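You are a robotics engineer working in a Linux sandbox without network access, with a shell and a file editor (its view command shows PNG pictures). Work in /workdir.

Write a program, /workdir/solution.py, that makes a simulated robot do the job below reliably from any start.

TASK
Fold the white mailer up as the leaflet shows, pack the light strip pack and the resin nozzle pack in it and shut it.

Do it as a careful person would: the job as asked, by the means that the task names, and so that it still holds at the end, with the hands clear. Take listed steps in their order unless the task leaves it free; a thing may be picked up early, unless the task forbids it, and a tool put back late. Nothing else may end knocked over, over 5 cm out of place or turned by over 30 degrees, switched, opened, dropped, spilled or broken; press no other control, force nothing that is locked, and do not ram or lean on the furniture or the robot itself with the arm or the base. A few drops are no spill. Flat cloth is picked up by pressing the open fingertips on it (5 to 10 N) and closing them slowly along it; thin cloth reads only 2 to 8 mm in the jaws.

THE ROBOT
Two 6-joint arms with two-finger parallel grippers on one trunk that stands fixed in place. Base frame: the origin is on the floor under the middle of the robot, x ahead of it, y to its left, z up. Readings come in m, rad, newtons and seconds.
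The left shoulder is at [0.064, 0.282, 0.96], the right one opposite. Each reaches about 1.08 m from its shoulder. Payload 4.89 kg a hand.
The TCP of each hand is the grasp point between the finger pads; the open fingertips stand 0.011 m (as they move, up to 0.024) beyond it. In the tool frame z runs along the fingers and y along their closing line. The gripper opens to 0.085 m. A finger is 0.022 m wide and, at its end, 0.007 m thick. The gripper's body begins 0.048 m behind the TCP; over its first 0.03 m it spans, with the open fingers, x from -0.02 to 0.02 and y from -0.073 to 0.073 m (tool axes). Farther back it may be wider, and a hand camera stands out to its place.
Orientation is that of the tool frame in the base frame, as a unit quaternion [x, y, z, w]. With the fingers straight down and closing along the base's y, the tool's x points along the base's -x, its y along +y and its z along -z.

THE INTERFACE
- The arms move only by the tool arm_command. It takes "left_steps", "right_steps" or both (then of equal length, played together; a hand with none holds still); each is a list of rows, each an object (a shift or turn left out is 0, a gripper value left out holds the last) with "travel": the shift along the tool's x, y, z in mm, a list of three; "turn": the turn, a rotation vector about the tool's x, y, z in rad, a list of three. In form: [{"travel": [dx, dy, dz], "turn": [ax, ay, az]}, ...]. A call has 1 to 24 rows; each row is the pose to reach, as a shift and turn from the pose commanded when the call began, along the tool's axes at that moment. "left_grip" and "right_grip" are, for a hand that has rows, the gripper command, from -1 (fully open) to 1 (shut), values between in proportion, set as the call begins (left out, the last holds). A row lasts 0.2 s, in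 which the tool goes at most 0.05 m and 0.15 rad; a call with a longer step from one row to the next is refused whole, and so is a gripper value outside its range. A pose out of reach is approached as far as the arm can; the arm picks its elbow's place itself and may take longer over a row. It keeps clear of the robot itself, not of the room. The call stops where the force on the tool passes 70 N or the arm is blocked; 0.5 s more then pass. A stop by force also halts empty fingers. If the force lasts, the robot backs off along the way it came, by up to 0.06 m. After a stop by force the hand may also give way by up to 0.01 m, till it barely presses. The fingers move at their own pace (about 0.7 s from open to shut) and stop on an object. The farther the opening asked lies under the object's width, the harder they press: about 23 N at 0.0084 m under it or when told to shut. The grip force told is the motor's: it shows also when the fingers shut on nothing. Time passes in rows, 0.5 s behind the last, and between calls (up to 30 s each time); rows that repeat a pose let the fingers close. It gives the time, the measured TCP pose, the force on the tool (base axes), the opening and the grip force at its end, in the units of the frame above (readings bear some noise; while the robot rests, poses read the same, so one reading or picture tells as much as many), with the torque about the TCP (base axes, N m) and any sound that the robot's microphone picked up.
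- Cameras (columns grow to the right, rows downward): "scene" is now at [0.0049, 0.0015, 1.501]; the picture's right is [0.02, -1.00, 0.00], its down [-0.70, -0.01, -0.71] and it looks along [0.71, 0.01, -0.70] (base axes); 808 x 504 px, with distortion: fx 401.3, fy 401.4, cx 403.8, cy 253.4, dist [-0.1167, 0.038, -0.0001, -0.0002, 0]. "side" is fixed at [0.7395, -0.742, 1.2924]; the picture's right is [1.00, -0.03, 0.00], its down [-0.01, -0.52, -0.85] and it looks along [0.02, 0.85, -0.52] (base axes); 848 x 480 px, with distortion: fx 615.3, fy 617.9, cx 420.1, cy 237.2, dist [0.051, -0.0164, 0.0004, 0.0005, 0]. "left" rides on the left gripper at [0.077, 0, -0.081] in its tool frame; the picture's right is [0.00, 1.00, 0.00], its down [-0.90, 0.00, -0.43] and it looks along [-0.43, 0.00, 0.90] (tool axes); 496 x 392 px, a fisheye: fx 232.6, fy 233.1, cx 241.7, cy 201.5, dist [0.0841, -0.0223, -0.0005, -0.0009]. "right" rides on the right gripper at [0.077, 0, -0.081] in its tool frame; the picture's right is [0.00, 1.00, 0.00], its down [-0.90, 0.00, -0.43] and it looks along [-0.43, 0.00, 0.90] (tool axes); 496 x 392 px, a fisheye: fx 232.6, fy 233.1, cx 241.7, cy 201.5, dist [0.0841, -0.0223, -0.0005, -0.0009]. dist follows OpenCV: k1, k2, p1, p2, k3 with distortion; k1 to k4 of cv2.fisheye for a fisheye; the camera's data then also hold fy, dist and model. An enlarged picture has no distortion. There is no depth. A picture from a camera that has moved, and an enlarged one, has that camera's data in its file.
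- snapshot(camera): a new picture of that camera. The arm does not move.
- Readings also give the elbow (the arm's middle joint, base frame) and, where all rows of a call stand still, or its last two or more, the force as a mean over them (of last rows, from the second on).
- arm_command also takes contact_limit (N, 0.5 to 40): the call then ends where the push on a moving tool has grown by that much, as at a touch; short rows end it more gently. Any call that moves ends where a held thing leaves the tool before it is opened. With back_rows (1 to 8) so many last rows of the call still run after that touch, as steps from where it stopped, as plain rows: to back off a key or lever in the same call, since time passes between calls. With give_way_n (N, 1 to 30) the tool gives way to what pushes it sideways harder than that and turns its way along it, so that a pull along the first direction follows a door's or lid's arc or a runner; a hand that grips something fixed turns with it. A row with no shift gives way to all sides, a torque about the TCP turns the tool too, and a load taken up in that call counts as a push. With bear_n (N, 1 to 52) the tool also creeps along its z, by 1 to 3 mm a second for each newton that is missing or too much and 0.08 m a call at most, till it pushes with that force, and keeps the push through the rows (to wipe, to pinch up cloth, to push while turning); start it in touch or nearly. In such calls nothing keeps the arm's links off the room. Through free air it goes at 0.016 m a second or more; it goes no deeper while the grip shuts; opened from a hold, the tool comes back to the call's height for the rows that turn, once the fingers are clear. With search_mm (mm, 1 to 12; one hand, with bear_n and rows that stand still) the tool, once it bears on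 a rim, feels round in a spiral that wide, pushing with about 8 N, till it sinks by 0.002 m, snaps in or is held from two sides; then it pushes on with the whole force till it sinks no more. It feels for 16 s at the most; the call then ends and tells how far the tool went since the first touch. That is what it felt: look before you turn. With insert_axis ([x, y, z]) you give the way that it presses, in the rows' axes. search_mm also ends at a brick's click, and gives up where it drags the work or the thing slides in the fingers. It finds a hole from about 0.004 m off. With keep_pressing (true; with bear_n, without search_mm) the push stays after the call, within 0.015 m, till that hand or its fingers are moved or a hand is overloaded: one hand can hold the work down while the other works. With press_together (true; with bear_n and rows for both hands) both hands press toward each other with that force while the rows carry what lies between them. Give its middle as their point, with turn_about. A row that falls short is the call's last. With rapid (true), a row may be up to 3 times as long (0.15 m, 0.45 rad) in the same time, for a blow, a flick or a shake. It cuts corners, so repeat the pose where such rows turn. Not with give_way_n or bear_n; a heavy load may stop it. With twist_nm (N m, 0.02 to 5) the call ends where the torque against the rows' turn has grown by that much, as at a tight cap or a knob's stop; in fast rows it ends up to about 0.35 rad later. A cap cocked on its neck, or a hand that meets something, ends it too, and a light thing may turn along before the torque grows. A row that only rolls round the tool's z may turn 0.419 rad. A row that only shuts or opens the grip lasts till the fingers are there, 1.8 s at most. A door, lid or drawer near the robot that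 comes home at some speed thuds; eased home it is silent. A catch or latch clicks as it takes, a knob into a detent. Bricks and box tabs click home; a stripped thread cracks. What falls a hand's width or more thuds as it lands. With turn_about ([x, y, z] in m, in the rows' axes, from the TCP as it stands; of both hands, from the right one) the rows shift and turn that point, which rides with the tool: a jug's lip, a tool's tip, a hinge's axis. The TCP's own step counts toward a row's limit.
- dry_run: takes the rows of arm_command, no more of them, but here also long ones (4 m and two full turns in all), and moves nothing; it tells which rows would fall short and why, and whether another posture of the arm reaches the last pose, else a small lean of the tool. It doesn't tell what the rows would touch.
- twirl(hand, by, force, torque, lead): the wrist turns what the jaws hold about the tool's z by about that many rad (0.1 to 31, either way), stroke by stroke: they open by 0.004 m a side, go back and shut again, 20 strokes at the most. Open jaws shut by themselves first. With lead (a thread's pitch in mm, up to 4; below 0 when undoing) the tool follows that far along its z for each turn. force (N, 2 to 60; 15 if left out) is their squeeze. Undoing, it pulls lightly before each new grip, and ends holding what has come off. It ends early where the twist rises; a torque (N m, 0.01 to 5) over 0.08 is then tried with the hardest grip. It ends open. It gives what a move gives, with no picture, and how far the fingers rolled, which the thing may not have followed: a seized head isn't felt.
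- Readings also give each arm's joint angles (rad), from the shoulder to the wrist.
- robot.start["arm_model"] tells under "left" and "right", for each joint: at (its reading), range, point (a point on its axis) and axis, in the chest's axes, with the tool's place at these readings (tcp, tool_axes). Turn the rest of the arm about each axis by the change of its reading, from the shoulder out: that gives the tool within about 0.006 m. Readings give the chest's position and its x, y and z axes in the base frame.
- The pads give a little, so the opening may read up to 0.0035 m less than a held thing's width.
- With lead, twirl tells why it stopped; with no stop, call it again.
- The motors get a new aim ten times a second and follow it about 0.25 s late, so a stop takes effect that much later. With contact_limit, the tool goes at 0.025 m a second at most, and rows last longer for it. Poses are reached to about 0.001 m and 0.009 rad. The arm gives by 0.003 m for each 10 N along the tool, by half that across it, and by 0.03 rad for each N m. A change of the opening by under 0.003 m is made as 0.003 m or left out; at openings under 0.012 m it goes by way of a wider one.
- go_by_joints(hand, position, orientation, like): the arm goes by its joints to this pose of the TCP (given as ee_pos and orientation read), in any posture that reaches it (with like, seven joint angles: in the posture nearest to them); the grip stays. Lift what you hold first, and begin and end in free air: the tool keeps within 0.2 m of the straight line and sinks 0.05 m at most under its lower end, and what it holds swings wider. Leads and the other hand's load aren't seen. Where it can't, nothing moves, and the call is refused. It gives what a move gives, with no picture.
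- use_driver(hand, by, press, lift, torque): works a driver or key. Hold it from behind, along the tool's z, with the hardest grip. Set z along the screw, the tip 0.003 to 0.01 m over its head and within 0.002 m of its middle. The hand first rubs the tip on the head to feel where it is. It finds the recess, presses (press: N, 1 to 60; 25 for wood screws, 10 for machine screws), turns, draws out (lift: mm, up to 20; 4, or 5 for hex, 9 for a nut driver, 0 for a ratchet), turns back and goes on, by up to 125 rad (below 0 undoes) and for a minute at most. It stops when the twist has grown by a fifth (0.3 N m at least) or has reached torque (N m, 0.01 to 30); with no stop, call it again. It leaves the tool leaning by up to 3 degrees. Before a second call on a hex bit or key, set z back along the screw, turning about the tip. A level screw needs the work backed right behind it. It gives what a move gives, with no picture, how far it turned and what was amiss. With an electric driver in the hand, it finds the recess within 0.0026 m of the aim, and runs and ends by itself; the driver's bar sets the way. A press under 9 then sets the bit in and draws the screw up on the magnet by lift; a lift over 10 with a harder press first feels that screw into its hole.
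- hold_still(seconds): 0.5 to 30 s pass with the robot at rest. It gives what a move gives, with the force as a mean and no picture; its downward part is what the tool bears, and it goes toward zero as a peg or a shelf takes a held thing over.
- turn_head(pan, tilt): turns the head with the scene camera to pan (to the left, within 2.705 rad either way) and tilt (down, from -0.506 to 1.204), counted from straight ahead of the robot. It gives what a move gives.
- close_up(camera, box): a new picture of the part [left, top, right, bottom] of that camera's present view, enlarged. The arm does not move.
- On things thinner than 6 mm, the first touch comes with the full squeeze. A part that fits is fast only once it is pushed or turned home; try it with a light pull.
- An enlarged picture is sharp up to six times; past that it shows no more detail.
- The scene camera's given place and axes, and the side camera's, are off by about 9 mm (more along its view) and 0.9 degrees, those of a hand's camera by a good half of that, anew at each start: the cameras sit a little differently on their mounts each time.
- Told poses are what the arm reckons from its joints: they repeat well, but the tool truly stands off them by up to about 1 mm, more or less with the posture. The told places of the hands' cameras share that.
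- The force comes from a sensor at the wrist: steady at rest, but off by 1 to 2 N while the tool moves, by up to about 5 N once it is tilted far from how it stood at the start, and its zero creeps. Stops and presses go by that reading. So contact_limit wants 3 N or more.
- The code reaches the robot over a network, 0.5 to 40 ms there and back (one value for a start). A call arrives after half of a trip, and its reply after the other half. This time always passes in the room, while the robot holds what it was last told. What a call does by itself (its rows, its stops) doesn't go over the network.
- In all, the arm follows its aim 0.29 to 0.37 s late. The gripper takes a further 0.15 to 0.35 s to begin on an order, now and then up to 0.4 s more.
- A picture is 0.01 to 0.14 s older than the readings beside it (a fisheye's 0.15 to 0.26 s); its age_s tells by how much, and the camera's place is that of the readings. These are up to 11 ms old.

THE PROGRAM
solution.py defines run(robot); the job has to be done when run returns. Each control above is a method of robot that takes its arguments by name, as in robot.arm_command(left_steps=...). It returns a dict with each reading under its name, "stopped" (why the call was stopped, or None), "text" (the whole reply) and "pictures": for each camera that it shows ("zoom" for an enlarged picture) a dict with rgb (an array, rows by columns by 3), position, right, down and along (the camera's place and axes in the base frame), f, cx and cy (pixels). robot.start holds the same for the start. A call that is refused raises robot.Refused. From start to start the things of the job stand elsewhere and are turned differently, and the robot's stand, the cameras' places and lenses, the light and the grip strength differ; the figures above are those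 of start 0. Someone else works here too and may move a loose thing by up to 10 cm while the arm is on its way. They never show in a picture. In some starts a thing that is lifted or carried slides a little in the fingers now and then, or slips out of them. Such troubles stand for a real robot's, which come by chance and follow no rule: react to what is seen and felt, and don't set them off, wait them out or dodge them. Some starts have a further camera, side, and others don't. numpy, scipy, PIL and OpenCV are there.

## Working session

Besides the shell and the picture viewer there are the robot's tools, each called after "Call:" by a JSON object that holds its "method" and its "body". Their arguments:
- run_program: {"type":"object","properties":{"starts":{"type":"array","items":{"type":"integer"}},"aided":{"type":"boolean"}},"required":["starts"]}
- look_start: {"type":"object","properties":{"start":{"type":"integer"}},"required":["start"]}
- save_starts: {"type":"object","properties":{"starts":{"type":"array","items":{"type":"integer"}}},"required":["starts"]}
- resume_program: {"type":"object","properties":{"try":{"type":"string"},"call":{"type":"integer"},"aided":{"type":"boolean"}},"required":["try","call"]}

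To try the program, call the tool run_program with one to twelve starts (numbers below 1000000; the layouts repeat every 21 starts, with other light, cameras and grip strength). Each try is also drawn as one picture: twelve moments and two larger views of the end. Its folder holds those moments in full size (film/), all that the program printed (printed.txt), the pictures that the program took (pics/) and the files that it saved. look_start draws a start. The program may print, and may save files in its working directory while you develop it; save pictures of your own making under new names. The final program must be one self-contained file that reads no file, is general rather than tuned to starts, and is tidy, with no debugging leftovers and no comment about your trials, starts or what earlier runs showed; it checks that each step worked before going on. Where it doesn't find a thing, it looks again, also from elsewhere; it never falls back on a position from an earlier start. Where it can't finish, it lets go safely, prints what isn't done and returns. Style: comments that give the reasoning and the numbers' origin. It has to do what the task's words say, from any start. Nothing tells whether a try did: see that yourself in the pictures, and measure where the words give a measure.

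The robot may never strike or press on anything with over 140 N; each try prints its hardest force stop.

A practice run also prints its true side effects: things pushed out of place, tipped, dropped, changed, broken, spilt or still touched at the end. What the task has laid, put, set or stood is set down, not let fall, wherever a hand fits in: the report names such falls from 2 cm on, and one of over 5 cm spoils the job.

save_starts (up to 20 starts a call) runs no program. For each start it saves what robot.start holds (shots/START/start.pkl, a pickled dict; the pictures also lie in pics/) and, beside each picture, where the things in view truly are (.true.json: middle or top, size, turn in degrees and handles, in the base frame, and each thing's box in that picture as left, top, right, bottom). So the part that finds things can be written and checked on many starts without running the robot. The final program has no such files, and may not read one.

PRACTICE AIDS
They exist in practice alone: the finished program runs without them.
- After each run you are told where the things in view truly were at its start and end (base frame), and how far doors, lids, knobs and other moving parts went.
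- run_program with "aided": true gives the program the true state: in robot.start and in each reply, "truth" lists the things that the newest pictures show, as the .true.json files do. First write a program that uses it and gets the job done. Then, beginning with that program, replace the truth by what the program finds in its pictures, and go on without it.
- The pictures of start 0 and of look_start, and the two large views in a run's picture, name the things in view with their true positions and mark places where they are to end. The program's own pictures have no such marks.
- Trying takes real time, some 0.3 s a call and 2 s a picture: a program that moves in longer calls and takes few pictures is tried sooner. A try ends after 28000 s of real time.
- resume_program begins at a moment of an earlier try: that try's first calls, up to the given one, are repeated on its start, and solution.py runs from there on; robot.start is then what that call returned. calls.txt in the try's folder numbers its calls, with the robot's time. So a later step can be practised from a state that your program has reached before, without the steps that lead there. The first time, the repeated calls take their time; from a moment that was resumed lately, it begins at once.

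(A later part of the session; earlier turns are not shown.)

```bash
cd /workdir; cat src/d_job.py
```

```text
# ------------------------------------------------------------------------------------------------
# The job. Places follow from the mailer's shape above: the end walls stand at v = -54 and 54, the
# ears hinge at u = 84.8, the side walls at 88.2, the rim is 60.6 high, and the upright lid's tuck
# flap hinges at 164.9. The hands lean so that linkage and camera clear the card and the other hand.

# A crease of this card springs back by about 60 degrees from the farthest that it was bent (by
# half, if that was less than 120), and by less when it is held there for ten seconds.
SPRING_BACK = 60


class Job(Bench):
    def __init__(self, robot):
        super().__init__(robot)
        self.clicks_before = {}

    def fold(self, crease, bend, top, least, limit):
        """Bends a crease to `top` degrees, and on toward `limit` if it then rests at under `least`."""
        for _ in range(3):
            if self.folds[crease] >= least:
                return
            self.expect({crease: max(top - SPRING_BACK, top / 2)})
            bend(top)
            self.look()
            top = min(top + least + 4 - self.folds[crease], limit)
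        if self.folds[crease] < least - 5:
            raise Trouble(f"the {crease} does not stay folded")

    def to_edge(self):
        """With the base's middle 22 mm inside the table's edge, fingers get under the front wall and both flaps."""
        # The left flap reaches out 213 mm and has to stay off the mat. Once it is folded, the mailer moves
        # farther left: the right wrist then works low and wide, and needs that room beside the counter.
        y = self.table.left - (185 if self.locked(LEFT) else 238)
        # A finger goes under the flap at u = 178, where each degree of skew takes 3 mm of the overhang.
        self.bring_to(self.table.front + 22, y, (10, 3, 1.5) if self.folds["front"] > 60 else (10, 4, 2.6))

    def reach_under(self, side, u, edge):
        """Brings the shut fingers under card that overhangs the table up to v = edge."""
        axes = attitude(out=30, back=-35)
        self.travel(side, touching(np.array([u, edge - 20, -24]), Z, axes), 0)
        self.go(side, touching(np.array([u, edge + 12, -24]), Z, axes), step=15)

    def hold_flap(self, side):
        """Holds the mailer by the flat side flap, out of the way of walls and ears."""
        self.hold(side, 182, 12, attitude(out=5, spin=90), 50, 30)

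    # ---- leaflet, picture 1: the blank lies flat, the lid away from the robot

    def lay_out(self):
        self.park(*HAND)
        if self.table is None:
            self.find_blank()
            self.calibrate()
            self.table = Table(self.eyes.shot("scene"), self.box)
        self.to_edge()
        # All folding happens here, so this is where the cameras have to be exact.
        self.calibrate()

    # ---- picture 2: front and back wall

    def end_walls(self):
        self.to_edge()
        if self.folds["front"] < 80:
            if self.folds["back"] < 22 and self.folds["front"] < 20:
                self.crease_back()
            self.press_base()
            self.fold("front", self.front_wall, 146, 80, 153)
            self.hold_flap(LEFT)
            self.let_go(RIGHT, (0, 0, 60), (100, 0, 100))
        else:
            self.hold_flap(LEFT)
        self.look()
        # Past 151 degrees the lid would strike the front wall.
        self.fold("back", self.back_wall, 145, 80, 151)
        self.let_go(LEFT, (30, 0, 100))

    def crease_back(self):
        """No finger gets under the lid while it lies flat. So the back wall is held down and the overhanging
        front is lifted by 75 degrees: laid down again, the blank keeps its lid 30 degrees up."""
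        def under(angle):
            c, s = cos_sin(angle)
            return touching(np.array([35, 54 - 152 * c, 1.4 + 152 * s]), s * V + c * Z, attitude(out=30, back=-35))

        self.hold(LEFT, 40, 90, attitude(out=10, spin=90), 24, 20)
        self.reach_under(RIGHT, 35, -113)
        self.expect({"back": 31})
        self.go(RIGHT, *map(under, np.linspace(0, 75, 12)), step=12, still=5)
        self.log('base up', RIGHT)  #dev
        self.go(RIGHT, *map(under, np.linspace(75, 20, 6)), step=20)
        self.go(RIGHT, self.here(RIGHT, (0, -45, 0)))
        self.let_go(LEFT, (80, 0, 140))

    def press_base(self):
        """The lid's weight may have tipped the base up: the fingers bring it down along an arc about the crease."""
        axes = attitude(back=4)
        arc = [tips_at((32, 65 - 42 * c, 3 + 42 * s), axes, 60) for c, s in map(cos_sin, (60, 45, 30, 12))]
        self.travel(RIGHT, (arc[0][0] + 40 * Z, axes), 60, height=220)
        self.go(RIGHT, *arc, step=6)
        self.press(RIGHT, 28)
        self.check_place("back", mm=20)

    def front_wall(self, top):
        def push(angle):
            c, s = cos_sin(angle)
            return touching(np.array([35, -54 - 45 * c, 1.4 + 45 * s]), s * V + c * Z,
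                            attitude(out=30, back=np.interp(angle, (30, 130), (-35, -15))))

        self.reach_under(LEFT, 35, -113)
        self.go(LEFT, *map(push, np.linspace(0, 130, 14)), step=8, still=2)
        self.overbend(LEFT, push, -1, top)
        self.go(LEFT, self.here(LEFT, (20, -30, 30)), self.here(LEFT, (150, -30, 100)))

    def back_wall(self, top):
        def push(angle, u=50):
            # The fingers start under the lid's far end, where the gap is widest, and slide down toward the wall.
            c, s = cos_sin(angle)
            radius = np.interp(angle, (45, 85, 130), (180, 145, 70))
            return touching(np.array([u, 54 + radius * c, 1.4 + radius * s]), -s * V + c * Z,
                            attitude(out=np.interp(angle, (110, 145), (58, 35)),
                                     back=np.interp(angle, (30, 70, 100), (-10, 22, 10))))

        self.travel(RIGHT, push(16, 120), 0)
        self.go(RIGHT, push(16), step=20)
        self.go(RIGHT, *map(push, np.linspace(16, 130, 20)), step=12, still=2)
        self.overbend(RIGHT, push, 1, top)
        self.go(RIGHT, self.here(RIGHT, (130, 0, 20)))

    def overbend(self, side, push, end, top):
        """Bends a wall on from 130 degrees until the fingertip, as measured, holds it at `top`.

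        From 130 degrees on the ears meet the flaps and push back, and the arm gives under that load.
        """
        asked = 130
        for _ in range(5):
            point, axes = self.box.local_pose(self.hands.pose(side), side)
            corners = point + axes @ [0, 0, tip_depth(0)] + fingertip(0) @ axes.T
            outward, up = end * corners[:, 1] - 54, corners[:, 2] - 1.4
            reached = np.degrees(np.arctan2(up, outward) + 1.4 / np.hypot(up, outward)).max()
            if reached > top - 0.7 or np.linalg.norm(self.hands.force(side)) > 30:
                break
            way = np.linspace(asked, asked + (top - reached) * 1.2, 4)
            self.go(side, *map(push, way[1:]), step=3, still=3)
            asked = way[-1]
        self.log('over %.1f %.1f' % (asked, reached), side)  #dev
        self.hands.wait(12)
        self.go(side, *map(push, np.linspace(asked, 70, 14)), step=15)

    # ---- picture 3: the four ears

    def ears(self, side):
        self.to_edge()
        self.hold_flap(-side)
        self.look("front", "back")
        for end, name in ((1, "back"), (-1, "front")):
            # From 65 degrees on, the rising side wall pushes an ear the rest of the way.
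            self.fold(f"{HAND[side]} {name} ear", partial(self.ear, side, end), 150, 65, 165)
        self.let_go(-side, (30, 0, 100))

    def ear(self, side, end, top):
        def push(angle):
            c, s = cos_sin(angle)
            radius = np.interp(angle, (70, 110), (42, 36))
            if end < 0:
                axes = attitude(out=np.interp(angle, (0, 90, 140), (15, 25, 20)),
                                back=np.interp(angle, (0, 90, 140), (-15, -5, 5)))
            else:
                axes = attitude(out=np.interp(angle, (40, 90, 140), (45, 32, 20)),
                                back=np.interp(angle, (0, 40, 90, 140), (12, 8, -7, -17)))
            point, axes = touching(np.array([84.8 + radius * c, end * (54 - radius * s), 10]),
                                   -s * U - end * c * V, axes)
            # A push high up would fold the wall instead of the ear: the fingertip runs 3 mm over the card.
            lowest = (point + axes @ [0, 0, tip_depth(0)] + fingertip(0) @ axes.T)[:, 2].min()
            return point + Z * (CARD + 3.2 - lowest), axes

        # Overbending the wall leaves its ears up to 25 degrees bent back; the fingers come down behind that.
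        start = push(-48)
        self.travel(side, (start[0] + [50, 0, 30], start[1]), 0, height=130)
        self.go(side, start, step=20)
        self.go(side, *map(push, np.linspace(-48, 90, 10)), step=6)
        self.go(side, *map(push, np.linspace(90, top, 6)), step=5, still=3)
        self.hands.wait(5)
        self.go(side, *map(push, np.linspace(top, 60, 8)), step=8)
        self.go(side, self.here(side, (60, 0, 50)))

    # ---- pictures 4 and 5: the side walls go up, roll in over the ears and lock in the base

    def locked(self, side):
        """The tabs cannot be seen in their slots, but they click as they go home."""
        return self.hands.clicks > self.clicks_before.get(side, np.inf)

    def side_wall(self, side):
        wall = f"{HAND[side]} wall"
        if not self.locked(side):
            self.to_edge()
            self.hold(-side, 46, -3, attitude(out=11, spin=90), 24, 24)
            # At 43 degrees there is room for the open hand between the flap and the table.
            self.fold(wall, partial(self.raise_side, side), 93, 43, 100)
            self.roll_side(side)
            self.lock(side)
        self.folds.update({f"{HAND[side]} {name}": 90 for name in ("top", "inner", "front ear", "back ear")})
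        self.expect({wall: 90, "front": 88, "back": 86})
        self.look()
        if not self.locked(side) or self.folds[wall] < 80:
            raise Trouble(f"the {wall} has not locked")

    def raise_side(self, side, top):
        """Lifts the flap by the part that overhangs the table, so that it stays half up."""
        def push(angle):
            c, s = cos_sin(angle)
            return touching(np.array([88.2 + 90 * c, np.interp(angle, (20, 60), (-38, -25)), 1.4 + 90 * s]),
                            -s * U + c * Z, attitude(out=30, back=-35))

        self.reach_under(side, 178, -50)
        self.go(side, *map(push, np.linspace(0, 50, 6)), step=10)
        self.go(side, *map(push, np.linspace(50, top, 6)), step=6, still=10)
        self.log('side up', side)  #dev
        self.go(side, *map(push, np.linspace(top, 33, 6)), step=15)
        self.go(side, self.here(side, (40, -50, 0)))

    def roll_side(self, side):
        """The inboard finger of the open hand rolls the flap up and over; the other comes to stand outside it."""
        def push(angle):
            """`angle` counts on from the outer wall's 90 degrees through both top creases."""
            outer, roll = min(angle, 90), max(angle - 90, 0)
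            place = np.array([88.2, 10, 1.4])
            for length, slope in ((58.9, outer), (7, outer + roll / 2),
                                  (np.interp(roll, (0, 90, 120, 135), (36, 30, 35, 44)), outer + roll)):
                c, s = cos_sin(slope)
                place = place + length * np.array([c, 0, s])
            out = np.interp(angle, (40, 90, 135, 180, 210, 225), (55, 50, 40, 25, 15, 8))
            return touching(place, -s * U + c * Z, attitude(out=out, back=-38), 40)

        start = push(39)
        self.travel(side, (start[0] + [30, 0, 15], start[1]), 40, height=170)
        self.go(side, start, step=20)
        self.go(side, *map(push, np.r_[np.linspace(39, 90, 5), np.linspace(90, 225, 13)]), step=7, still=2)
        self.fine('rolled', side)  #dev

    def lock(self, side):
        """The jaws draw the inner wall upright, and the palm presses the top strip till the tabs click."""
        self.clicks_before[side] = self.hands.clicks
        # Leaning 38 degrees, the palm meets the 62 mm high wall before the fingertips meet the base.
        axes = attitude(back=-38)
        # The inner finger keeps its place behind the card while the hand moves to the wall's middle, u = 84.7.
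        self.go(side, tips_at((69.6, 18, 20), axes, 40), step=4, still=2)
        self.go(side, tips_at((79, 18, 19), axes, 22), opening=22, step=3, still=2)
        self.go(side, tips_at((84.7, 18, 22), axes, 12), opening=12, step=3, still=4)
        self.go(side, self.here(side, (0, 0, -15)), step=2, contact_limit=6)
        self.fine('touch', side)  #dev
        self.clamp(side)
        self.bear(side, 25, still=14, keep_pressing=True)
        self.fine('bear', side)  #dev
        self.let_go(-side, (0, 0, 60), (130, -20, 110))
        if not self.locked(side) and not self.locked(-side):
            self.square_walls(-side)
        if self.locked(side) and self.folds["lid"] > -5:
            self.lid_back(-side)
        for force in (32, 40, 46):
            if not self.locked(side):
                self.bear(side, 5, opening=13, still=8)
                self.clamp(side)
                self.bear(side, force, still=20)
                self.fine('bear', side)  #dev
            if not self.locked(side):
                # Tabs that were drawn too far spring back across their slots.
                self.bear(side, force, opening=13, still=20)
                self.fine('open', side)  #dev
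        self.unclamp(side)

    def clamp(self, side):
        """The tabs stand over their slots once the jaws read under 10 mm. A harder grip would only brake the press."""
        asked = 8.7
        for _ in range(4):
            self.go(side, opening=asked, still=7)
            if self.locked(side) or self.hands.opening(side) < 10:
                return
            asked -= self.hands.opening(side) - 9.2

    def square_walls(self, side):
        """End walls that lean outward lift their ears' tips, and these keep the top strip from going down.
        The free hand pinches the two tips on its own side and brings them down: that squares both walls."""
        axes = attitude(back=-33)
        self.travel(side, tips_at((89, 8, 22), axes, 36), 36, height=130)
        self.go(side, tips_at((86, 8, 22), axes), opening=0, step=2, still=5)
        self.go(side, self.here(side, (0, 0, -17)), step=1, contact_limit=12)
        self.fine('ears down', -side)  #dev
        self.unclamp(side)
        self.fine('ears off', -side)  #dev

    def unclamp(self, side):
        self.open_jaws(side, 36)
        self.let_go(side)
        point = np.r_[self.here(side)[0][:2], 130]
        self.go(side, (point, attitude(back=-15)), (point + [110, 0, 20], attitude(back=-15)), step=25)

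    def lid_back(self, side):
        """Bends the lid till it rests 10 degrees back, clear of the other flap and of the hands over the box."""
        def push(angle):
            c, s = cos_sin(angle)
            return touching(np.array([50, 54 + 85 * c, 60.6 + 85 * s]), s * V - c * Z, attitude(out=25, back=-25))

        self.travel(side, push(108), 0, height=170)
        self.expect({"lid": -10})
        self.go(side, *map(push, np.linspace(108, 53, 7)), step=10, still=10)
        self.log('lid back', side)  #dev
        self.go(side, push(85), push(108), (push(108)[0] + [120, -30, 20], push(108)[1]))

    # ---- the packs go in side by side

    def inboard(self):
        """The whole box stands on the table, and far enough from the trunk for the hands to lean over it."""
        self.bring_to(max(690, self.table.front + 62), max(self.table.left - 238, -20), (25, 24, 8))

    def packed(self, name):
        """Whether the head sees the pack's colour through the box's mouth; a pack inside fills a tenth of it."""
        mouth = self.box.point([(-76, -50, 61), (76, -50, 61), (76, 50, 61), (-76, 50, 61)])
        camera = self.eyes.zoom(mouth)
        inside = np.zeros(camera.picture["rgb"].shape[:2], "u1")
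        cv2.fillConvexPoly(inside, camera.project(mouth).astype("i4"), 1)
        share = (coloured(camera, name, self.eyes.greys["scene"]) & inside).sum() / inside.sum()
        note('  share', name, round(share, 3))  #dev
        return share > 0.04

    def pack_in(self, name):
        self.inboard()
        if self.packed(name):
            return
        second = any(self.packed(other) for other in PACKS if other != name)
        if second:
            self.nudge()
        self.pick(name, self.find_pack(name))
        # The linkage is 122 mm wide at the rim's height, the mouth 160: the hand has 20 mm to either side.
        axes, u = attitude(back=-15), -20 if second else 19
        point, held = self.here(RIGHT)
        # Low over the table, so that a slip does no harm: round the lid's wing, and up only beside the wall.
        clear = max(point[0], 235)
        self.carry((np.array([clear, *point[1:]]), held), tips_at((clear, -8, 34), axes, 48),
                   tips_at((175, -8, 34), axes, 48))
        self.pack_under_hand(name, self.box.origin[2] + 25)  #dev
        self.look()
        self.carry(self.here(RIGHT, (0, 0, 54)), tips_at((u, -8, 88), axes, 48), tips_at((u, 3, 84), axes, 48))
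        self.feel_to(RIGHT, tips_at((u, 5, 42), axes, 48), 6)
        self.set_down()
        self.pack_under_hand(name, self.box.origin[2] + CARD)  #dev
        self.go(RIGHT, tips_at((235, -8, 110), axes))
        self.look()
        if not self.packed(name):
            raise Trouble(f"the {name} is not in the box")

    def nudge(self):
        """The open hand fits only into the middle of the box, so the first pack is pushed aside.

        It ends at u = 70, short of where the lid's wing comes down.
        """
        axes = attitude(back=-15)
        self.approach(RIGHT, tips_at((-24, -5, 80), axes), 0, 120)
        if not self.go(RIGHT, tips_at((-24, 5, 32), axes), tips_at((-24, 5, 9), axes), step=4, contact_limit=5):
            self.go(RIGHT, tips_at((10, 5, 9), axes), step=4, still=2, contact_limit=8)
        self.go(RIGHT, self.here(RIGHT, (-4, 0, 3)), self.here(RIGHT, (-4, 0, 80)), step=15)
        self.go(RIGHT, tips_at((235, -8, 110), axes))

    # ---- picture 6: the lid's wings and its tuck flap

    def hold_tuck(self, side):
        """Pinches the tuck flap, stands the lid upright and presses it on the back wall: that holds lid and box."""
        axes = attitude(back=-5, spin=90)
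        grip = tips_at((20, 54, 183), axes)
        lid = self.folds["back"] + self.folds["lid"] - 90
        astride = on_lid(grip, lid)[0]
        self.approach(side, (astride + [0, 6, 45], axes), 70, astride[2] + 45)
        self.feel_to(side, (astride, axes), 6)
        self.pinch(side, "tuck flap")
        self.expect({"lid": -2, "tuck": 4})
        self.go(side, *[(on_lid(grip, angle)[0], axes) for angle in np.linspace(lid, 0, 4)], step=8)
        self.bear(side, 12, still=6, keep_pressing=True)
        self.look()

    def wings(self, side):
        self.inboard()
        self.hold_tuck(-side)
        # A wing that rests at under 80 degrees would come down on the side wall.
        self.fold(f"{HAND[side]} wing", partial(self.wing, side), 152, 80, 165)
        self.open_jaws(-side, 50)
        self.let_go(-side, (0, 0, 25), (170, -60, 35))
        self.expect({"lid": -5, "tuck": 0})

    def wing(self, side, top):
        def push(angle):
            c, s = cos_sin(angle)
            axes = turn(Z, np.interp(angle, (0, 90, 150), (15, -15, -45))) @ attitude(out=65)
            return touching(np.array([77.1 + 36 * c, 54 - 36 * s, 118]), -s * U - c * V, axes)

        start = push(-40)
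        self.travel(side, (start[0] + [60, 10, 20], start[1]), 0, height=170)
        self.go(side, start, step=20)
        self.go(side, *map(push, np.linspace(-40, 90, 10)), step=6)
        self.go(side, *map(push, np.linspace(90, top, 6)), step=5, still=3)
        self.hands.wait(10)
        self.go(side, *map(push, np.linspace(top, 65, 8)), step=8)
        self.go(side, self.here(side, (70, -10, 20)))

    def bend_tuck(self, top):
        """The pinching hand tips forward about the crease; the lid leans back 20 degrees to keep the wrist clear."""
        def pose(angle):
            hinge, swing = np.array([20, 54, 164.9]), turn(U, angle)
            return on_lid(tips_at(hinge + swing @ (18 * Z), swing @ attitude(back=-5, spin=90)), -20 * angle / top)

        self.hold_tuck(RIGHT)
        self.hands.aim[RIGHT] = self.hands.pose(RIGHT)
        self.expect({"lid": -9, "tuck": top / 2})
        self.go(RIGHT, *map(pose, np.linspace(0, top, 12)), step=15)
        self.log('tuck bent', RIGHT)  #dev
        self.hands.wait(10)
        self.go(RIGHT, *map(pose, np.linspace(top, top - 55, 6)), step=15)
        self.open_jaws(RIGHT, 24)
        point, axes = self.here(RIGHT)
        self.go(RIGHT, (point - 50 * axes[:, 2], axes), step=15)
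        self.go(RIGHT, self.here(RIGHT, (150, 0, 20)))

    # ---- picture 7: shut

    def close(self):
        if self.folds["lid"] < 45:
            self.inboard()
            # The left hand holds the box by the top of its wall, leaning out of the lid's way.
            self.approach(LEFT, tips_at((91, -3, 74), attitude(out=32, spin=90), 70), 70, 130)
            self.press(LEFT, 25, depth=26)
            self.check_place()
            # Half a right angle is enough for a fingertip to take the tuck flap from above.
            self.fold("tuck", self.bend_tuck, 102, 35, 108)
            self.tuck_in()
            self.let_go(LEFT, (120, 0, 80))
        else:
            self.look()
            self.travel(RIGHT, on_top(50, 0), 34)
            self.go(RIGHT, on_top(72, 0), on_top(86, 5), step=5)
        # The lid comes to lie on the ears and the front wall at 92 degrees. Held there, its crease sets.
        self.go(RIGHT, on_top(93, 5), step=2, contact_limit=15, still=2)
        self.log('lid home', RIGHT)  #dev
        self.hands.wait(10)
        self.go(RIGHT, self.here(RIGHT, (0, 0, 25)), step=5)
        self.go(RIGHT, self.here(RIGHT, (200, 0, 100)))
        self.park(*HAND)
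        self.hands.wait(10)
        self.look()
        if not self.lid_is_down():
            raise Trouble("the lid is not shut")

    def tuck_in(self, opening=34, bend=114):
        """Brings the lid down with the tuck flap held at 114 degrees, so that it passes inside the front wall."""
        def on_tuck(lid, tuck, axes, radius):
            c, s = cos_sin(lid + tuck)
            hinge = on_lid((np.array([0, 54, 164.9]), axes), lid)[0]
            return touching(hinge + radius * np.array([0, -s, c]), np.array([0, -c, -s]), axes, opening)

        def astride(lid, lean):
            """One fingertip on the tuck flap and one on the lid: the corner between them cannot open."""
            axes = attitude(back=lean, spin=90)
            point = on_tuck(lid, bend, axes, 30)[0]
            outside, along_tuck = turn(U, lid) @ V, turn(U, lid + bend) @ Z
            rear = point + axes @ [0, -opening / 2, tip_depth(opening)]
            gap = (rear - LID_HINGE) @ outside - CARD / 2
            return point - along_tuck * gap / (along_tuck @ outside), axes

        way = [on_tuck(lid, tuck, attitude(back=lean, spin=90), 34)
               for lid, tuck, lean in np.linspace((-8, 15, -8), (8, bend, 0), 10)]
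        self.travel(RIGHT, way[0], opening, height=240)
        self.expect({"lid": 0, "tuck": 55})
        self.go(RIGHT, *way, step=6)
        self.go(RIGHT, *[astride(lid, min(0, 38 - lid)) for lid in np.linspace(8, 68, 13)], step=6, still=2)
        self.log('lid 68', RIGHT)  #dev
        # At 68 degrees the flap's edge is 10 mm below the rim. The front finger lifts off, the rear one goes on.
        self.go(RIGHT, *[on_top(*pair) for pair in np.linspace((68, -30), (72, 0), 5)], step=5, still=2)
        self.go(RIGHT, *[on_top(*pair) for pair in np.linspace((72, 0), (86, 5), 4)], step=5, still=2)
        self.folds.update({"lid": 90, "tuck": 90})
        self.unsure.clear()

    def lid_is_down(self):
        """A lid that stands 4 degrees open shows the shaded tuck flap where its own front strip should be."""
        strips = self.box.point([[(u, v, 62) for u in range(-60, 61, 10)] for v in (0, -45)])
        camera = self.eyes.zoom(np.vstack(strips))
        middle, front = np.median(camera.whiteness(camera.project(strips)), axis=1)
        note('  lid', middle, front)  #dev
        return front > 0.88 * middle and not any(map(self.packed, PACKS))

    def steps(self):
        return [("lay the blank at the table's edge", self.lay_out),
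                ("fold the front and back walls", self.end_walls),
                *[(f"fold the {HAND[side]} ears", partial(self.ears, side)) for side in HAND],
                *[(f"fold and lock the {HAND[side]} wall", partial(self.side_wall, side)) for side in (LEFT, RIGHT)],
                *[(f"pack the {name}", partial(self.pack_in, name)) for name in PACKS],
                *[(f"fold the lid's {HAND[side]} wing", partial(self.wings, side)) for side in HAND],
                ("shut the lid", self.close)]


LID_HINGE = np.array([0, 54, 60.6])


def on_lid(pose, angle):
    """A pose written for the upright lid, carried along as the lid closes by `angle`."""
    swing = turn(U, angle)
    return LID_HINGE + swing @ (pose[0] - LID_HINGE), swing @ pose[1]


def on_top(angle, lean):
    """The pose with the rear finger on the lid, 73 mm from its hinge, and the front one 34 mm nearer the edge."""
    rear = on_lid((np.array([0, 54 + CARD / 2, 134]), np.eye(3)), angle)[0]
    return tips_at(rear, attitude(back=lean, spin=90), 34, -17)


def run(robot):
    """Each step begins by looking and skips what is done, so after a trouble it is simply tried again."""
    job = Job(robot)
    steps, troubles = job.steps(), 0
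    steps = job.resumed(steps)  #dev
    while steps:
        name, step = steps[0]
        try:
            job.begins(name)  #dev
            step()
            steps, troubles = steps[1:], 0
        except Trouble as trouble:
            troubles += 1
            print(f"While trying to {name}: {trouble}.")
            job.troubled()  #dev
            job.withdraw()
            if troubles > 3:
                print("Not done:", "; ".join(name for name, _ in steps))
                return
    print("The mailer is folded, packed and shut.")
```

```bash
cd /workdir; cat src/b_vision.py
```

```text
# ------------------------------------------------------------------------------------------------
# The mailer's shape: measured on enlarged pictures of the flat blank, scaled by its known size.
# u runs to the right, v from the base's middle toward the lid; creases lie in the card's mid-plane.

def panel_table():
    """Each panel's parent, a point on its crease, the crease's axis and its outline when flat."""
    def both_halves(half):
        return half + [(-u, v) for u, v in reversed(half)]

    panels = {
        "base": (None, 54 * V, -U, both_halves([(88.2, -54), (88.2, 54)])),
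        "front": ("base", -54 * V, -U, both_halves([(84.8, -113.2), (84.8, -54)])),
        "back": ("base", 54 * V, U, both_halves([(84.8, 54), (84.8, 113.2)])),
        "lid": ("back", 113.2 * V, U, both_halves([(77.1, 113.2), (77.1, 217.5)])),
        "tuck": ("lid", 217.5 * V, U, both_halves([(72.2, 217.5), (72.2, 250), (66.3, 264.4), (52, 270.3)])),
    }
    ear = [(84.8, 57.2), (130.3, 57.3), (134.2, 61.3), (134.2, 94.7), (109.3, 109), (84.8, 111.6)]
    wing = [(77.1, 114.5), (88.7, 118), (100.6, 125.8), (114.5, 141.6), (126.5, 160), (126.5, 193.2), (77.1, 210.3)]
    for side, hand in HAND.items():
        for name, parent, outline in (
                ("front ear", "front", [(u, -v) for u, v in ear]), ("back ear", "back", ear), ("wing", "lid", wing),
                ("wall", "base", [(88.2, -54), (93, -55.4), (147.1, -55.4), (147.1, 55.4), (93, 55.4), (88.2, 54)]),
                ("top", f"{hand} wall", [(147.1, -51.5), (154.1, -51.5), (154.1, 51.5), (147.1, 51.5)]),
                ("inner", f"{hand} top", [(154.1, -51.5), (210.1, -48.2), (210.1, 48.2), (154.1, 51.5)])):
            panels[f"{hand} {name}"] = (parent, side * outline[0][0] * U, -side * V,
                                        [(side * u, v) for u, v in outline])
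    return panels


def sides_of(outline):
    """Start, end and outward normal of each side of a convex outline."""
    start = np.array(outline, float)
    end = np.roll(start, -1, axis=0)
    normal = (end - start) @ [[0, -1], [1, 0]]
    normal *= (np.sign(((start - start.mean(0)) * normal).sum(1)) / np.linalg.norm(normal, axis=1))[:, None]
    return start, end, normal


PANELS = panel_table()
SIDES = [sides_of(panel[3]) for panel in PANELS.values()]


def within(index, points):
    start, _, normal = SIDES[index]
    return (points[:, :2] @ normal.T < (start * normal).sum(1)).all(1)


def edge_table():
    """Points 4 mm apart along all outlines: panel, place, outward normal and whether the card is cut there."""
    outlines = [(index, 1, sides) for index, sides in enumerate(SIDES)]
    for u in (-81.2, 81.2):
        for v in (-28, 28):
            slot = [(u - 2.25, v - 11.3), (u + 2.25, v - 11.3), (u + 2.25, v + 11.3), (u - 2.25, v + 11.3)]
            outlines.append((0, -1, sides_of(slot)))
    rows = []
    for index, sense, sides in outlines:
        for start, end, normal in zip(*sides):
            count = max(1, int(np.linalg.norm(end - start) / 4))
            rows += [(index, sense, *(start + (end - start) * (k + 0.5) / count), 0, *(sense * normal), 0)
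                     for k in range(count)]
    rows = np.array(rows)
    point, outward, slot = rows[:, 2:5], rows[:, 5:8], rows[:, 1] < 0
    crease = np.any([within(index, point + outward) for index in range(len(SIDES))], axis=0)
    return rows[:, 0].astype(int), point, outward, slot | ~crease, slot


EDGE_PANEL, EDGE_POINT, EDGE_OUTWARD, EDGE_CUT, EDGE_SLOT = edge_table()


def carried_by(crease):
    """Which edge points move when this crease is folded."""
    names = [crease]
    for name, panel in PANELS.items():
        if panel[0] in names:
            names.append(name)
    return np.isin(EDGE_PANEL, [list(PANELS).index(name) for name in names])


class Mailer:
    """The mailer as it stands: the frame of its base, and the degrees by which each crease is folded."""

    def __init__(self, frame, angles):
        placed = {None: (frame.axes, frame.point(Z * CARD / 2))}
        for name, (parent, pivot, axis, _) in PANELS.items():
            axes, origin = placed[parent]
            fold = turn(axis, angles.get(name, 0))
            placed[name] = axes @ fold, origin + axes @ (pivot - fold @ pivot)
        self.axes, self.origins = (np.array([placed[name][k] for name in PANELS]) for k in (0, 1))

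    def outlines(self):
        return [origin + sides[0] @ axes[:, :2].T for origin, axes, sides in zip(self.origins, self.axes, SIDES)]

    def edge_points(self, face):
        """The edge points on the inner (face = 1) or outer (-1) face of the card."""
        flat = EDGE_POINT + np.outer(face, Z) * CARD / 2
        return self.origins[EDGE_PANEL] + np.einsum("nij,nj->ni", self.axes[EDGE_PANEL], flat)

    def first_hit(self, eye, points):
        """How far the sight line through each point runs till it meets card, as a share of the way there."""
        nearest = np.full(len(points), np.inf)
        for index, (origin, axes) in enumerate(zip(self.origins, self.axes)):
            start, way = (eye - origin) @ axes, (points - eye) @ axes
            share = -start[2] / (way[:, 2] + 1e-9)
            # A point that lies buried in this panel is hidden as well.
            share[(np.abs(start[2] + way[:, 2]) < 1) & within(index, start + way)] = 0.998
            nearest = np.where(within(index, start + share[:, None] * way), np.minimum(nearest, share), nearest)
        return nearest

    def edges(self, camera):
        """Where the picture has to step from white card to something darker, and in which direction.

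        That is so against the background, and also against other card where the brown cut shows.
        """
        normal = self.axes[EDGE_PANEL, :, 2]
        outward = np.einsum("nij,nj->ni", self.axes[EDGE_PANEL], EDGE_OUTWARD)
        sight = camera.position - self.edge_points(0 * EDGE_PANEL)
        sight /= np.linalg.norm(sight, axis=1)[:, None]
        face = np.sign((normal * sight).sum(1))
        points = self.edge_points(face)
        cut_shows = EDGE_CUT & ((outward * sight).sum(1) > 0.3)
        along = np.cross(normal, outward)
        across = np.cross(along, sight)
        across *= np.sign((across * (outward - normal * (face * cut_shows)[:, None])).sum(1))[:, None]
        end_on = np.linalg.norm(across, axis=1) < 0.3
        in_view = self.first_hit(camera.position, points) > 0.999
        against_room = np.isinf(self.first_hit(camera.position, points + 3 * across))
        pixels = camera.project(points)
        tangent = camera.project(points + along) - pixels
        step = tangent @ [[0, -1], [1, 0]] / np.linalg.norm(tangent, axis=1)[:, None]
        step *= np.sign(((camera.project(points + across) - pixels) * step).sum(1))[:, None]
        shown = in_view & ~end_on & (cut_shows | against_room | EDGE_SLOT) & camera.shows(pixels)
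        return shown, face, pixels, step


# ------------------------------------------------------------------------------------------------
# Seeing

class Camera:
    """A picture and its camera. `error` corrects the mount: three turns (degrees), three shifts (mm)."""

    def __init__(self, picture, error):
        self.picture = picture
        axes = np.column_stack([picture["right"], picture["down"], picture["along"]])
        self.position = 1000 * np.array(picture["position"]) + axes @ error[3:]
        self.axes = axes @ Rotation.from_rotvec(np.radians(error[:3])).as_matrix()

    def project(self, points):
        x, y, z = np.moveaxis((points - self.position) @ self.axes, -1, 0)
        picture, k = self.picture, self.picture.get("dist", np.zeros(4))
        radius = np.hypot(x, y) + 1e-9
        if picture.get("model") == "fisheye":
            angle = np.arctan2(radius, z)
            scale = angle * np.polyval([k[3], k[2], k[1], k[0], 1], angle ** 2) / radius
        else:
            z = np.maximum(z, 1)
            scale = np.polyval([k[1], k[0], 1], (radius / z) ** 2) / z
        return np.stack([picture["cx"] + picture["f"] * x * scale,
                         picture["cy"] + picture.get("fy", picture["f"]) * y * scale], axis=-1)

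    def shows(self, pixels):
        inside = ((pixels > 5) & (pixels < np.array(self.picture["rgb"].shape[1::-1]) - 6)).all(-1)
        if "hands" in self.picture:
            inside &= sample(self.picture["hands"], np.atleast_3d(pixels.T).T).reshape(inside.shape) == 0
        return inside

    def whiteness(self, pixels):
        """The weakest colour channel: high on white card, low on the table and on all that is coloured."""
        if "white" not in self.picture:
            self.picture["white"] = cv2.GaussianBlur(self.picture["rgb"].min(2).astype("f4"), (0, 0), 0.6)
        return sample(self.picture["white"], pixels)

    def drop_to(self, height, points):
        """Where the sight lines through these points meet a level plane."""
        way = points - self.position
        return self.position + way * ((height - self.position[2]) / way[..., 2:])


def sample(image, pixels):
    return cv2.remap(image, pixels.astype("f4"), None, cv2.INTER_LINEAR, borderMode=cv2.BORDER_REPLICATE)


def paint_block(camera, image, pose, x, y, z, colour):
    """Paints over what a block hides that spans these ranges of a tool's axes."""
    corners = np.array([(a, b, c) for a in x for b in y for c in z])
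    hull = cv2.convexHull(camera.project(pose[0] + corners @ pose[1].T).clip(-3000, 3000).astype("i4"))
    cv2.fillConvexPoly(image, hull, colour)


def plan_grid(low, high, height, cell):
    x, y = np.meshgrid(np.arange(low[0], high[0], cell), np.arange(low[1], high[1], cell), indexing="ij")
    return np.stack([x, y, np.full(x.shape, height)], axis=-1)


def find_steps(camera, pixels, step, reach):
    """The offset (pixels) of the best step from bright to dark across each edge, and its strength (0 to 1)."""
    offsets = np.arange(-reach - 1.5, reach + 1.6, 0.5)
    line = pixels[:, None] + offsets[:, None] * step[:, None]
    # Averaging along the edge evens out the flutes that show in the cut.
    profile = sum(camera.whiteness(line + k * step[:, None, ::-1] * [1, -1]) for k in (-1.5, 0, 1.5)) / 3
    fall = profile[:, :-4] - profile[:, 4:]
    offsets = offsets[2:-2]
    best = 1 + (fall * (1 - 0.4 * (offsets / offsets[-1]) ** 2))[:, 1:-1].argmax(1)
    before, peak, after = (fall[np.arange(len(fall)), best + k] for k in (-1, 0, 1))
    offset = offsets[best] + np.clip(0.25 * (after - before) / np.maximum(2 * peak - before - after, 1e-3), -0.5, 0.5)
    white = np.percentile(camera.picture["white"], 97)
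    return offset, np.clip(peak / (0.12 * white) - 0.5, 0, 1)


def agreement(camera, mailer, part=True, reach=2):
    """How many of the expected edges are in the picture, and how many were expected."""
    shown, _, pixels, step = mailer.edges(camera)
    shown &= part
    return (find_steps(camera, pixels[shown], step[shown], reach)[1].sum(), shown.sum()) if shown.any() else (0, 0)


def fit(scenes, start, spread, reaches):
    """Adjusts parameters till the edges fit. `scenes` turns them into (camera, mailer) pairs.

    `spread` is how far each may be off at the outset; the search narrows through `reaches` (pixels).
    """
    start, spread = np.array(start, float), np.array(spread, float)
    shift = np.zeros(len(start))
    for reach in reaches:
        slopes, misses, strengths = [], [], []
        nudged = [scenes(start + spread * (shift + 0.01 * row)) for row in np.eye(len(start))]
        for k, (camera, mailer) in enumerate(scenes(start + spread * shift)):
            shown, face, pixels, step = mailer.edges(camera)
            if shown.any():
                offset, strength = find_steps(camera, pixels[shown], step[shown], reach)
                moved = np.array([pairs[k][0].project(pairs[k][1].edge_points(face)) for pairs in nudged]) - pixels
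                slopes.append((moved * step).sum(-1).T[shown] / 0.01)
                misses.append(offset)
                strengths.append(strength)
        if not slopes:
            break
        slope, miss, strength = map(np.concatenate, (slopes, misses, strengths))
        change = np.zeros(len(start))
        for scale in np.geomspace(reach, max(0.6, reach / 6), 6):
            # Fingers and shadows make false edges: what does not agree with the rest loses its weight.
            weighted = slope.T * strength / (1 + ((miss - slope @ change) / scale) ** 2) ** 2 / scale ** 2
            change = np.linalg.solve(weighted @ slope + np.eye(len(start)), weighted @ miss - shift)
        shift += change
    return start + spread * shift


def search_mailer(camera, near, angles, radius, yaws, cell=3):
    """Tries the mailer's silhouette at all places within `radius` of a frame, at each yaw."""
    half = 150
    corner = near.origin[:2] - radius - half * cell
    grid = plan_grid(corner, 2 * near.origin[:2] - corner, near.origin[2], cell)
    plan = camera.whiteness(camera.project(grid))
    best = -np.inf, near
    for yaw in yaws:
        shape = np.zeros((2 * half, 2 * half), "u1")
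        for outline in Mailer(Frame(near.origin, yaw), angles).outlines():
            cells = (camera.drop_to(near.origin[2], outline) - near.origin)[:, 1::-1] / cell + half
            cv2.fillConvexPoly(shape, np.round(cells).astype("i4"), 1)
        outside = cv2.dilate(shape, np.ones((13, 13), "u1")) - shape
        inside = shape - cv2.erode(shape, np.ones((13, 13), "u1"))
        contrast = cv2.matchTemplate(plan, (inside / inside.sum() - outside / outside.sum()).astype("f4"), cv2.TM_CCORR)
        if contrast.max() > best[0]:
            row, column = np.unravel_index(contrast.argmax(), contrast.shape)
            best = contrast.max(), Frame(grid[row + half, column + half], yaw)
    return best[1]


def first_fit(picture, near, error):
    """Fits the flat blank's place together with the head camera's mount, which alone scales it by up to 3 %.

    Returns the share of the edges that fit, the place and the mount's error.
    """
    def scene(x):
        return Camera(picture, x[3:]), Mailer(Frame([*x[:2], near.origin[2]], x[2]), {})

    x = fit(lambda x: [scene(x)], [*near.origin[:2], near.yaw, *error], [25, 25, 4] + [0.9] * 3 + [12] * 3,
            (24, 20, 14, 8, 5, 3, 2))
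    found, expected = agreement(*scene(x))
    return found / max(expected, 60), Frame([*x[:2], near.origin[2]], x[2]), x[3:]


def table_grey(camera, blank):
    """The table's colour in this camera, taken 15 mm outside the flat blank's edges."""
    points = blank.edge_points(0 * EDGE_PANEL) + 15 * EDGE_OUTWARD @ blank.axes[0].T
    pixels = camera.project(points)
    bare = np.isinf(blank.first_hit(camera.position, points)) & camera.shows(pixels)
    return np.median(sample(camera.picture["rgb"], pixels[None, bare])[0], axis=0) + 1.0


def table_turn(camera, height):
    """The degrees by which the table is turned in the base frame.

    Its edges, the mat's and the foot of the leaflets all run the same way: summed along that way, the
    steps in the picture stand out most.
    """
    centre = camera.drop_to(height, camera.position + camera.axes[:, 2])
    grid = plan_grid((-350, -500), (500, 500), 0, 3)

    def score(yaw):
        pixels = camera.project(Frame(centre, yaw).point(grid))
        light, seen = np.log(camera.whiteness(pixels) + 10), camera.shows(pixels)
        return ((np.clip(light[2:] - light[:-2], -0.15, 0.15) * (seen[2:] & seen[:-2])).sum(1) ** 2).sum()

    looking = np.degrees(np.arctan2(camera.axes[1, 2], camera.axes[0, 2]))
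    rough = max(looking + np.arange(-30, 30), key=score)
    return max(rough + np.arange(-1, 1, 0.1), key=score)


class Table(Frame):
    """The room to work in: the table's front and right edges, the mat's edge and the leaflet's foot.

    They are given in the base frame turned square to the table: x across its front edge, y along it.
    """

    def __init__(self, camera, box):
        super().__init__(box.origin * Z, table_turn(camera, box.origin[2]))
        blank, near = Mailer(box, {}), self.local(box.origin)
        covered = np.zeros(camera.picture["rgb"].shape[:2], "u1")
        for outline in blank.outlines():
            cv2.fillConvexPoly(covered, np.round(camera.project(outline)).astype("i4"), 1)
        covered = cv2.dilate(covered, np.ones((9, 9), "u1"))
        grid = plan_grid(near[:2] - [330, 750], near[:2] + 450, 0, 1.5)
        x, y, pixels = grid[:, 0, 0], grid[0, :, 1], camera.project(self.point(grid))
        seen = camera.shows(pixels) & (sample(covered, pixels) == 0)
        colours = cv2.GaussianBlur(sample(camera.picture["rgb"], pixels).astype("f4") + 1, (5, 1), 0)
        red, green, blue = np.moveaxis(np.log(colours / table_grey(camera, blank)), 2, 0)

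        purple = (seen & (blue - green > 0.25) & (red > green)).sum(0) > 60
        self.left = y[purple].min() if purple.any() else y[-1]
        band = (y < self.left - 15) & (y > self.left - 500)

        # The top is lighter than the table's front face: coming toward the robot, that is the first long step.
        plain = seen & (np.abs(blue - red) < 0.3)
        light = (red + green + blue) / 3
        step = np.clip(light[4:] - light[:-4], 0, 0.4) * (plain[4:] & plain[:-4])
        votes = step[:, band].mean(1) * (x[2:-2] < near[0] + 60)
        if votes.max() < 0.04:
            raise Trouble("the table's front edge is not in view")
        last = np.flatnonzero(votes > 0.6 * votes.max())[-1]
        self.front = x[max(last - 5, 0) + votes[max(last - 5, 0):last + 1].argmax() + 2]

        # To the right of the blank, the table ends at the first change of tint that runs along all of it.
        tint = (blue - red)[np.abs(x - self.front - 180) < 160]
        votes = np.abs(np.median(tint[:, 8:] - tint[:, :-8], axis=0)) * (y[4:-4] < near[1] - 260)
        self.right = y[np.flatnonzero(votes >= min(0.07, votes.max()))[-1] + 2]

        white = (seen & (light > 0.45))[:, band].mean(1) > 0.22
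        self.back = x[white & (x > self.front + 300)].min(initial=x[-1])
        self.corners = self.point(list(product((self.front, self.back), (self.left, self.right), [0])))

    def place(self, x, y, swing=0):
        """A frame on the table whose v axis points away from the front edge, or `swing` degrees left of that."""
        return Frame(self.point((x, y, 0)), self.yaw - 90 + swing)

    def inside(self, points):
        """How far these points lie inside the free part of the table's top."""
        x, y, _ = np.atleast_2d(self.local(points)).T
        return np.min([x - self.front, self.back - x, y - self.right, self.left - y])

    def headroom(self, balls):
        """How far an arm's balls keep from the table, the leaflets, what stands to the right, and the robot's stand."""
        x, y, z = np.moveaxis(self.local(balls), -1, 0)
        # A counter, 135 mm higher than the table, begins 185 mm to its right; bottles stand well back on it.
        gaps = [np.maximum(self.front - x, z), np.maximum(self.back - x, z - 300) - 10,
                np.maximum(y - self.right + 185, z - 135) - 10, np.maximum(y - self.right + 270, z - 330) - 10,
                np.maximum(balls[..., 0] - 200, balls[..., 2] - 800) - 10]
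        return (np.min(gaps, axis=0) - BALLS).min()


# The packs are cartons of 84 x 48 x 17 mm.
PACK = np.array([(u, v, z) for u in (-24, 24) for v in (-42, 42) for z in (0, 17)], float)
PACKS = ("light strip pack", "resin nozzle pack")
# The range of hue (degrees) and the least saturation: blue print, orange print and yellow cloth.
COLOURS = {"light strip pack": (200, 232, 0.28), "resin nozzle pack": (10, 34, 0.36), "duster": (38, 62, 0.4)}


def coloured(camera, name, grey):
    """Which pixels have this thing's colour, once the light's cast is taken out with the table's grey."""
    balanced = cv2.GaussianBlur(camera.picture["rgb"] * (grey.mean() / grey), (0, 0), 0.7).astype("f4")
    hue, saturation, value = cv2.split(cv2.cvtColor(balanced, cv2.COLOR_RGB2HSV))
    low, high, least = COLOURS[name]
    return ((hue > low) & (hue < high) & (saturation > least) & (value > 0.3 * grey.mean())).astype("u1")


def find_packs(camera, name, grey, height):
    """Frames (v along the pack) that fit patches of the pack's colour, each with its misfit in mm."""
    mm_per_pixel = 0.9 * (height - camera.position[2]) / camera.axes[2, 2] / camera.picture["f"]
    # The white label splits the colour in two; 22 mm of closing joins the halves.
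    join = np.ones((int(22 / mm_per_pixel) | 1,) * 2, "u1")
    colour = cv2.morphologyEx(coloured(camera, name, grey), cv2.MORPH_OPEN, np.ones((3, 3), "u1"))
    count, labels = cv2.connectedComponents(cv2.morphologyEx(colour, cv2.MORPH_CLOSE, join))
    directions = np.column_stack(cos_sin(np.arange(0, 360, 7.5)))
    found = []
    for label in range(1, count):
        pixels = np.argwhere(labels == label)[:, ::-1]
        if not 1200 < len(pixels) * mm_per_pixel ** 2 < 9000:
            continue
        extent = (pixels @ directions.T).max(0) + 0.5

        def misfit(place):
            corners = camera.project(Frame([*place[:2], height], place[2]).point(PACK))
            return ((corners @ directions.T).max(0) - extent) * mm_per_pixel

        sight = camera.axes @ np.r_[(pixels.mean(0) - [camera.picture["cx"], camera.picture["cy"]]), camera.picture["f"]]
        middle = camera.drop_to(height + 8, camera.position + sight)
        best = min((least_squares(misfit, [*middle[:2], yaw], loss="soft_l1") for yaw in (0, 45, 90, 135)),
                   key=lambda result: result.cost)
        found.append((np.sqrt(np.mean(best.fun ** 2)), Frame([*best.x[:2], height], best.x[2])))
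    return sorted(found, key=lambda pair: pair[0])


class Eyes:
    """Takes the pictures, and keeps what is known of how the cameras sit on their mounts."""

    def __init__(self, hands):
        self.hands = hands
        self.errors = {name: np.zeros(6) for name in ("scene", *HAND.values())}
        self.greys = {}
        self.wide = None

    def shot(self, name):
        picture = self.hands.robot.snapshot(camera=name)["pictures"][name]
        picture["rgb"] = np.array(picture["rgb"], order="C")
        if name != "scene":
            return Camera(picture, self.errors[name])
        self.wide = picture
        return self.past_arms(picture)

    def zoom(self, points):
        """An enlarged scene picture of these points."""
        pixels = Camera(self.wide, self.errors["scene"]).project(points)
        size = np.array(self.wide["rgb"].shape[1::-1])
        # 14 pixels of margin are 35 mm on the table; enlarging past six times shows nothing more.
        half = size / 2 * np.clip(((np.ptp(pixels, axis=0) + 28) / size).max(), 1 / 6, 1)
        middle = np.clip((pixels.min(0) + pixels.max(0)) / 2, half, size - half)
        box = [int(edge) for edge in np.r_[middle - half, middle + half]]
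        return self.past_arms(self.hands.robot.close_up(camera="scene", box=box)["pictures"]["zoom"])

    def past_arms(self, picture):
        """The scene camera with this picture, and the parts of it marked that the arms hide."""
        camera = Camera(picture, self.errors["scene"])
        picture["hands"] = np.zeros(picture["rgb"].shape[:2], "u1")
        for side in HAND:
            pose, span = self.hands.pose(side), self.hands.opening(side) / 2 + 13
            # Fingers, linkage, body and hand camera are taken as blocks.
            for x, y, z in (((-12, 12), span, (24, -20)), ((-22, 22), 70, (-20, -100)),
                            ((-55, 42), 42, (-90, -190)), ((60, 100), 16, (-80, -118))):
                paint_block(camera, picture["hands"], pose, x, (-y, y), z, 255)
            for centre, radius in zip(arm_shape(side, [pose])[0][0], BALLS + 10):
                # A ball hides what its outline, seen from the camera, encloses.
                sight = unit(centre - camera.position)
                across = unit(np.cross(sight, Z))
                ring = centre + radius * np.column_stack(cos_sin(np.arange(0, 360, 30))) @ [across, np.cross(sight, across)]
                if sight @ camera.axes[:, 2] > 0.55:
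                    cv2.fillConvexPoly(picture["hands"], camera.project(ring).astype("i4"), 255)
        return camera


def track(camera, box, folds, creases):
    """Fits the mailer's place and folds, beginning with the last ones. `creases` may have moved far.

    Returns the share of the expected edges that the picture bears out, the place and the folds.
    """
    def refine(box, folds, names, spread, reaches):
        def state(x):
            return Frame([*x[:2], box.origin[2]], x[2]), {**folds, **dict(zip(names, x[3:]))}

        start = [*box.origin[:2], box.yaw, *(folds[name] for name in names)]
        return state(fit(lambda x: [(camera, Mailer(*state(x)))], start, spread + [1.5] * len(names), reaches))

    box, folds = refine(box, folds, [], [6, 6, 3], (16, 12, 8, 4))
    for crease in creases:
        def score(angle):
            found, expected = agreement(camera, Mailer(box, {**folds, crease: angle}), carried_by(crease), 3)
            # Without clear evidence, as behind a hand, the crease stays where it was expected.
            return found - 0.4 * expected - np.interp(abs(angle - folds[crease]), (0, 10, 25, 170), (0, 0.3, 5, 8))

        folds = {**folds, crease: max(np.arange(-40, 131, 2.0), key=score)}
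    box, folds = refine(box, folds, list(folds), [2, 2, 1], (8, 6, 4, 3, 2))
    found, expected = agreement(camera, Mailer(box, folds))
    return found / max(expected, 60), box, folds
```

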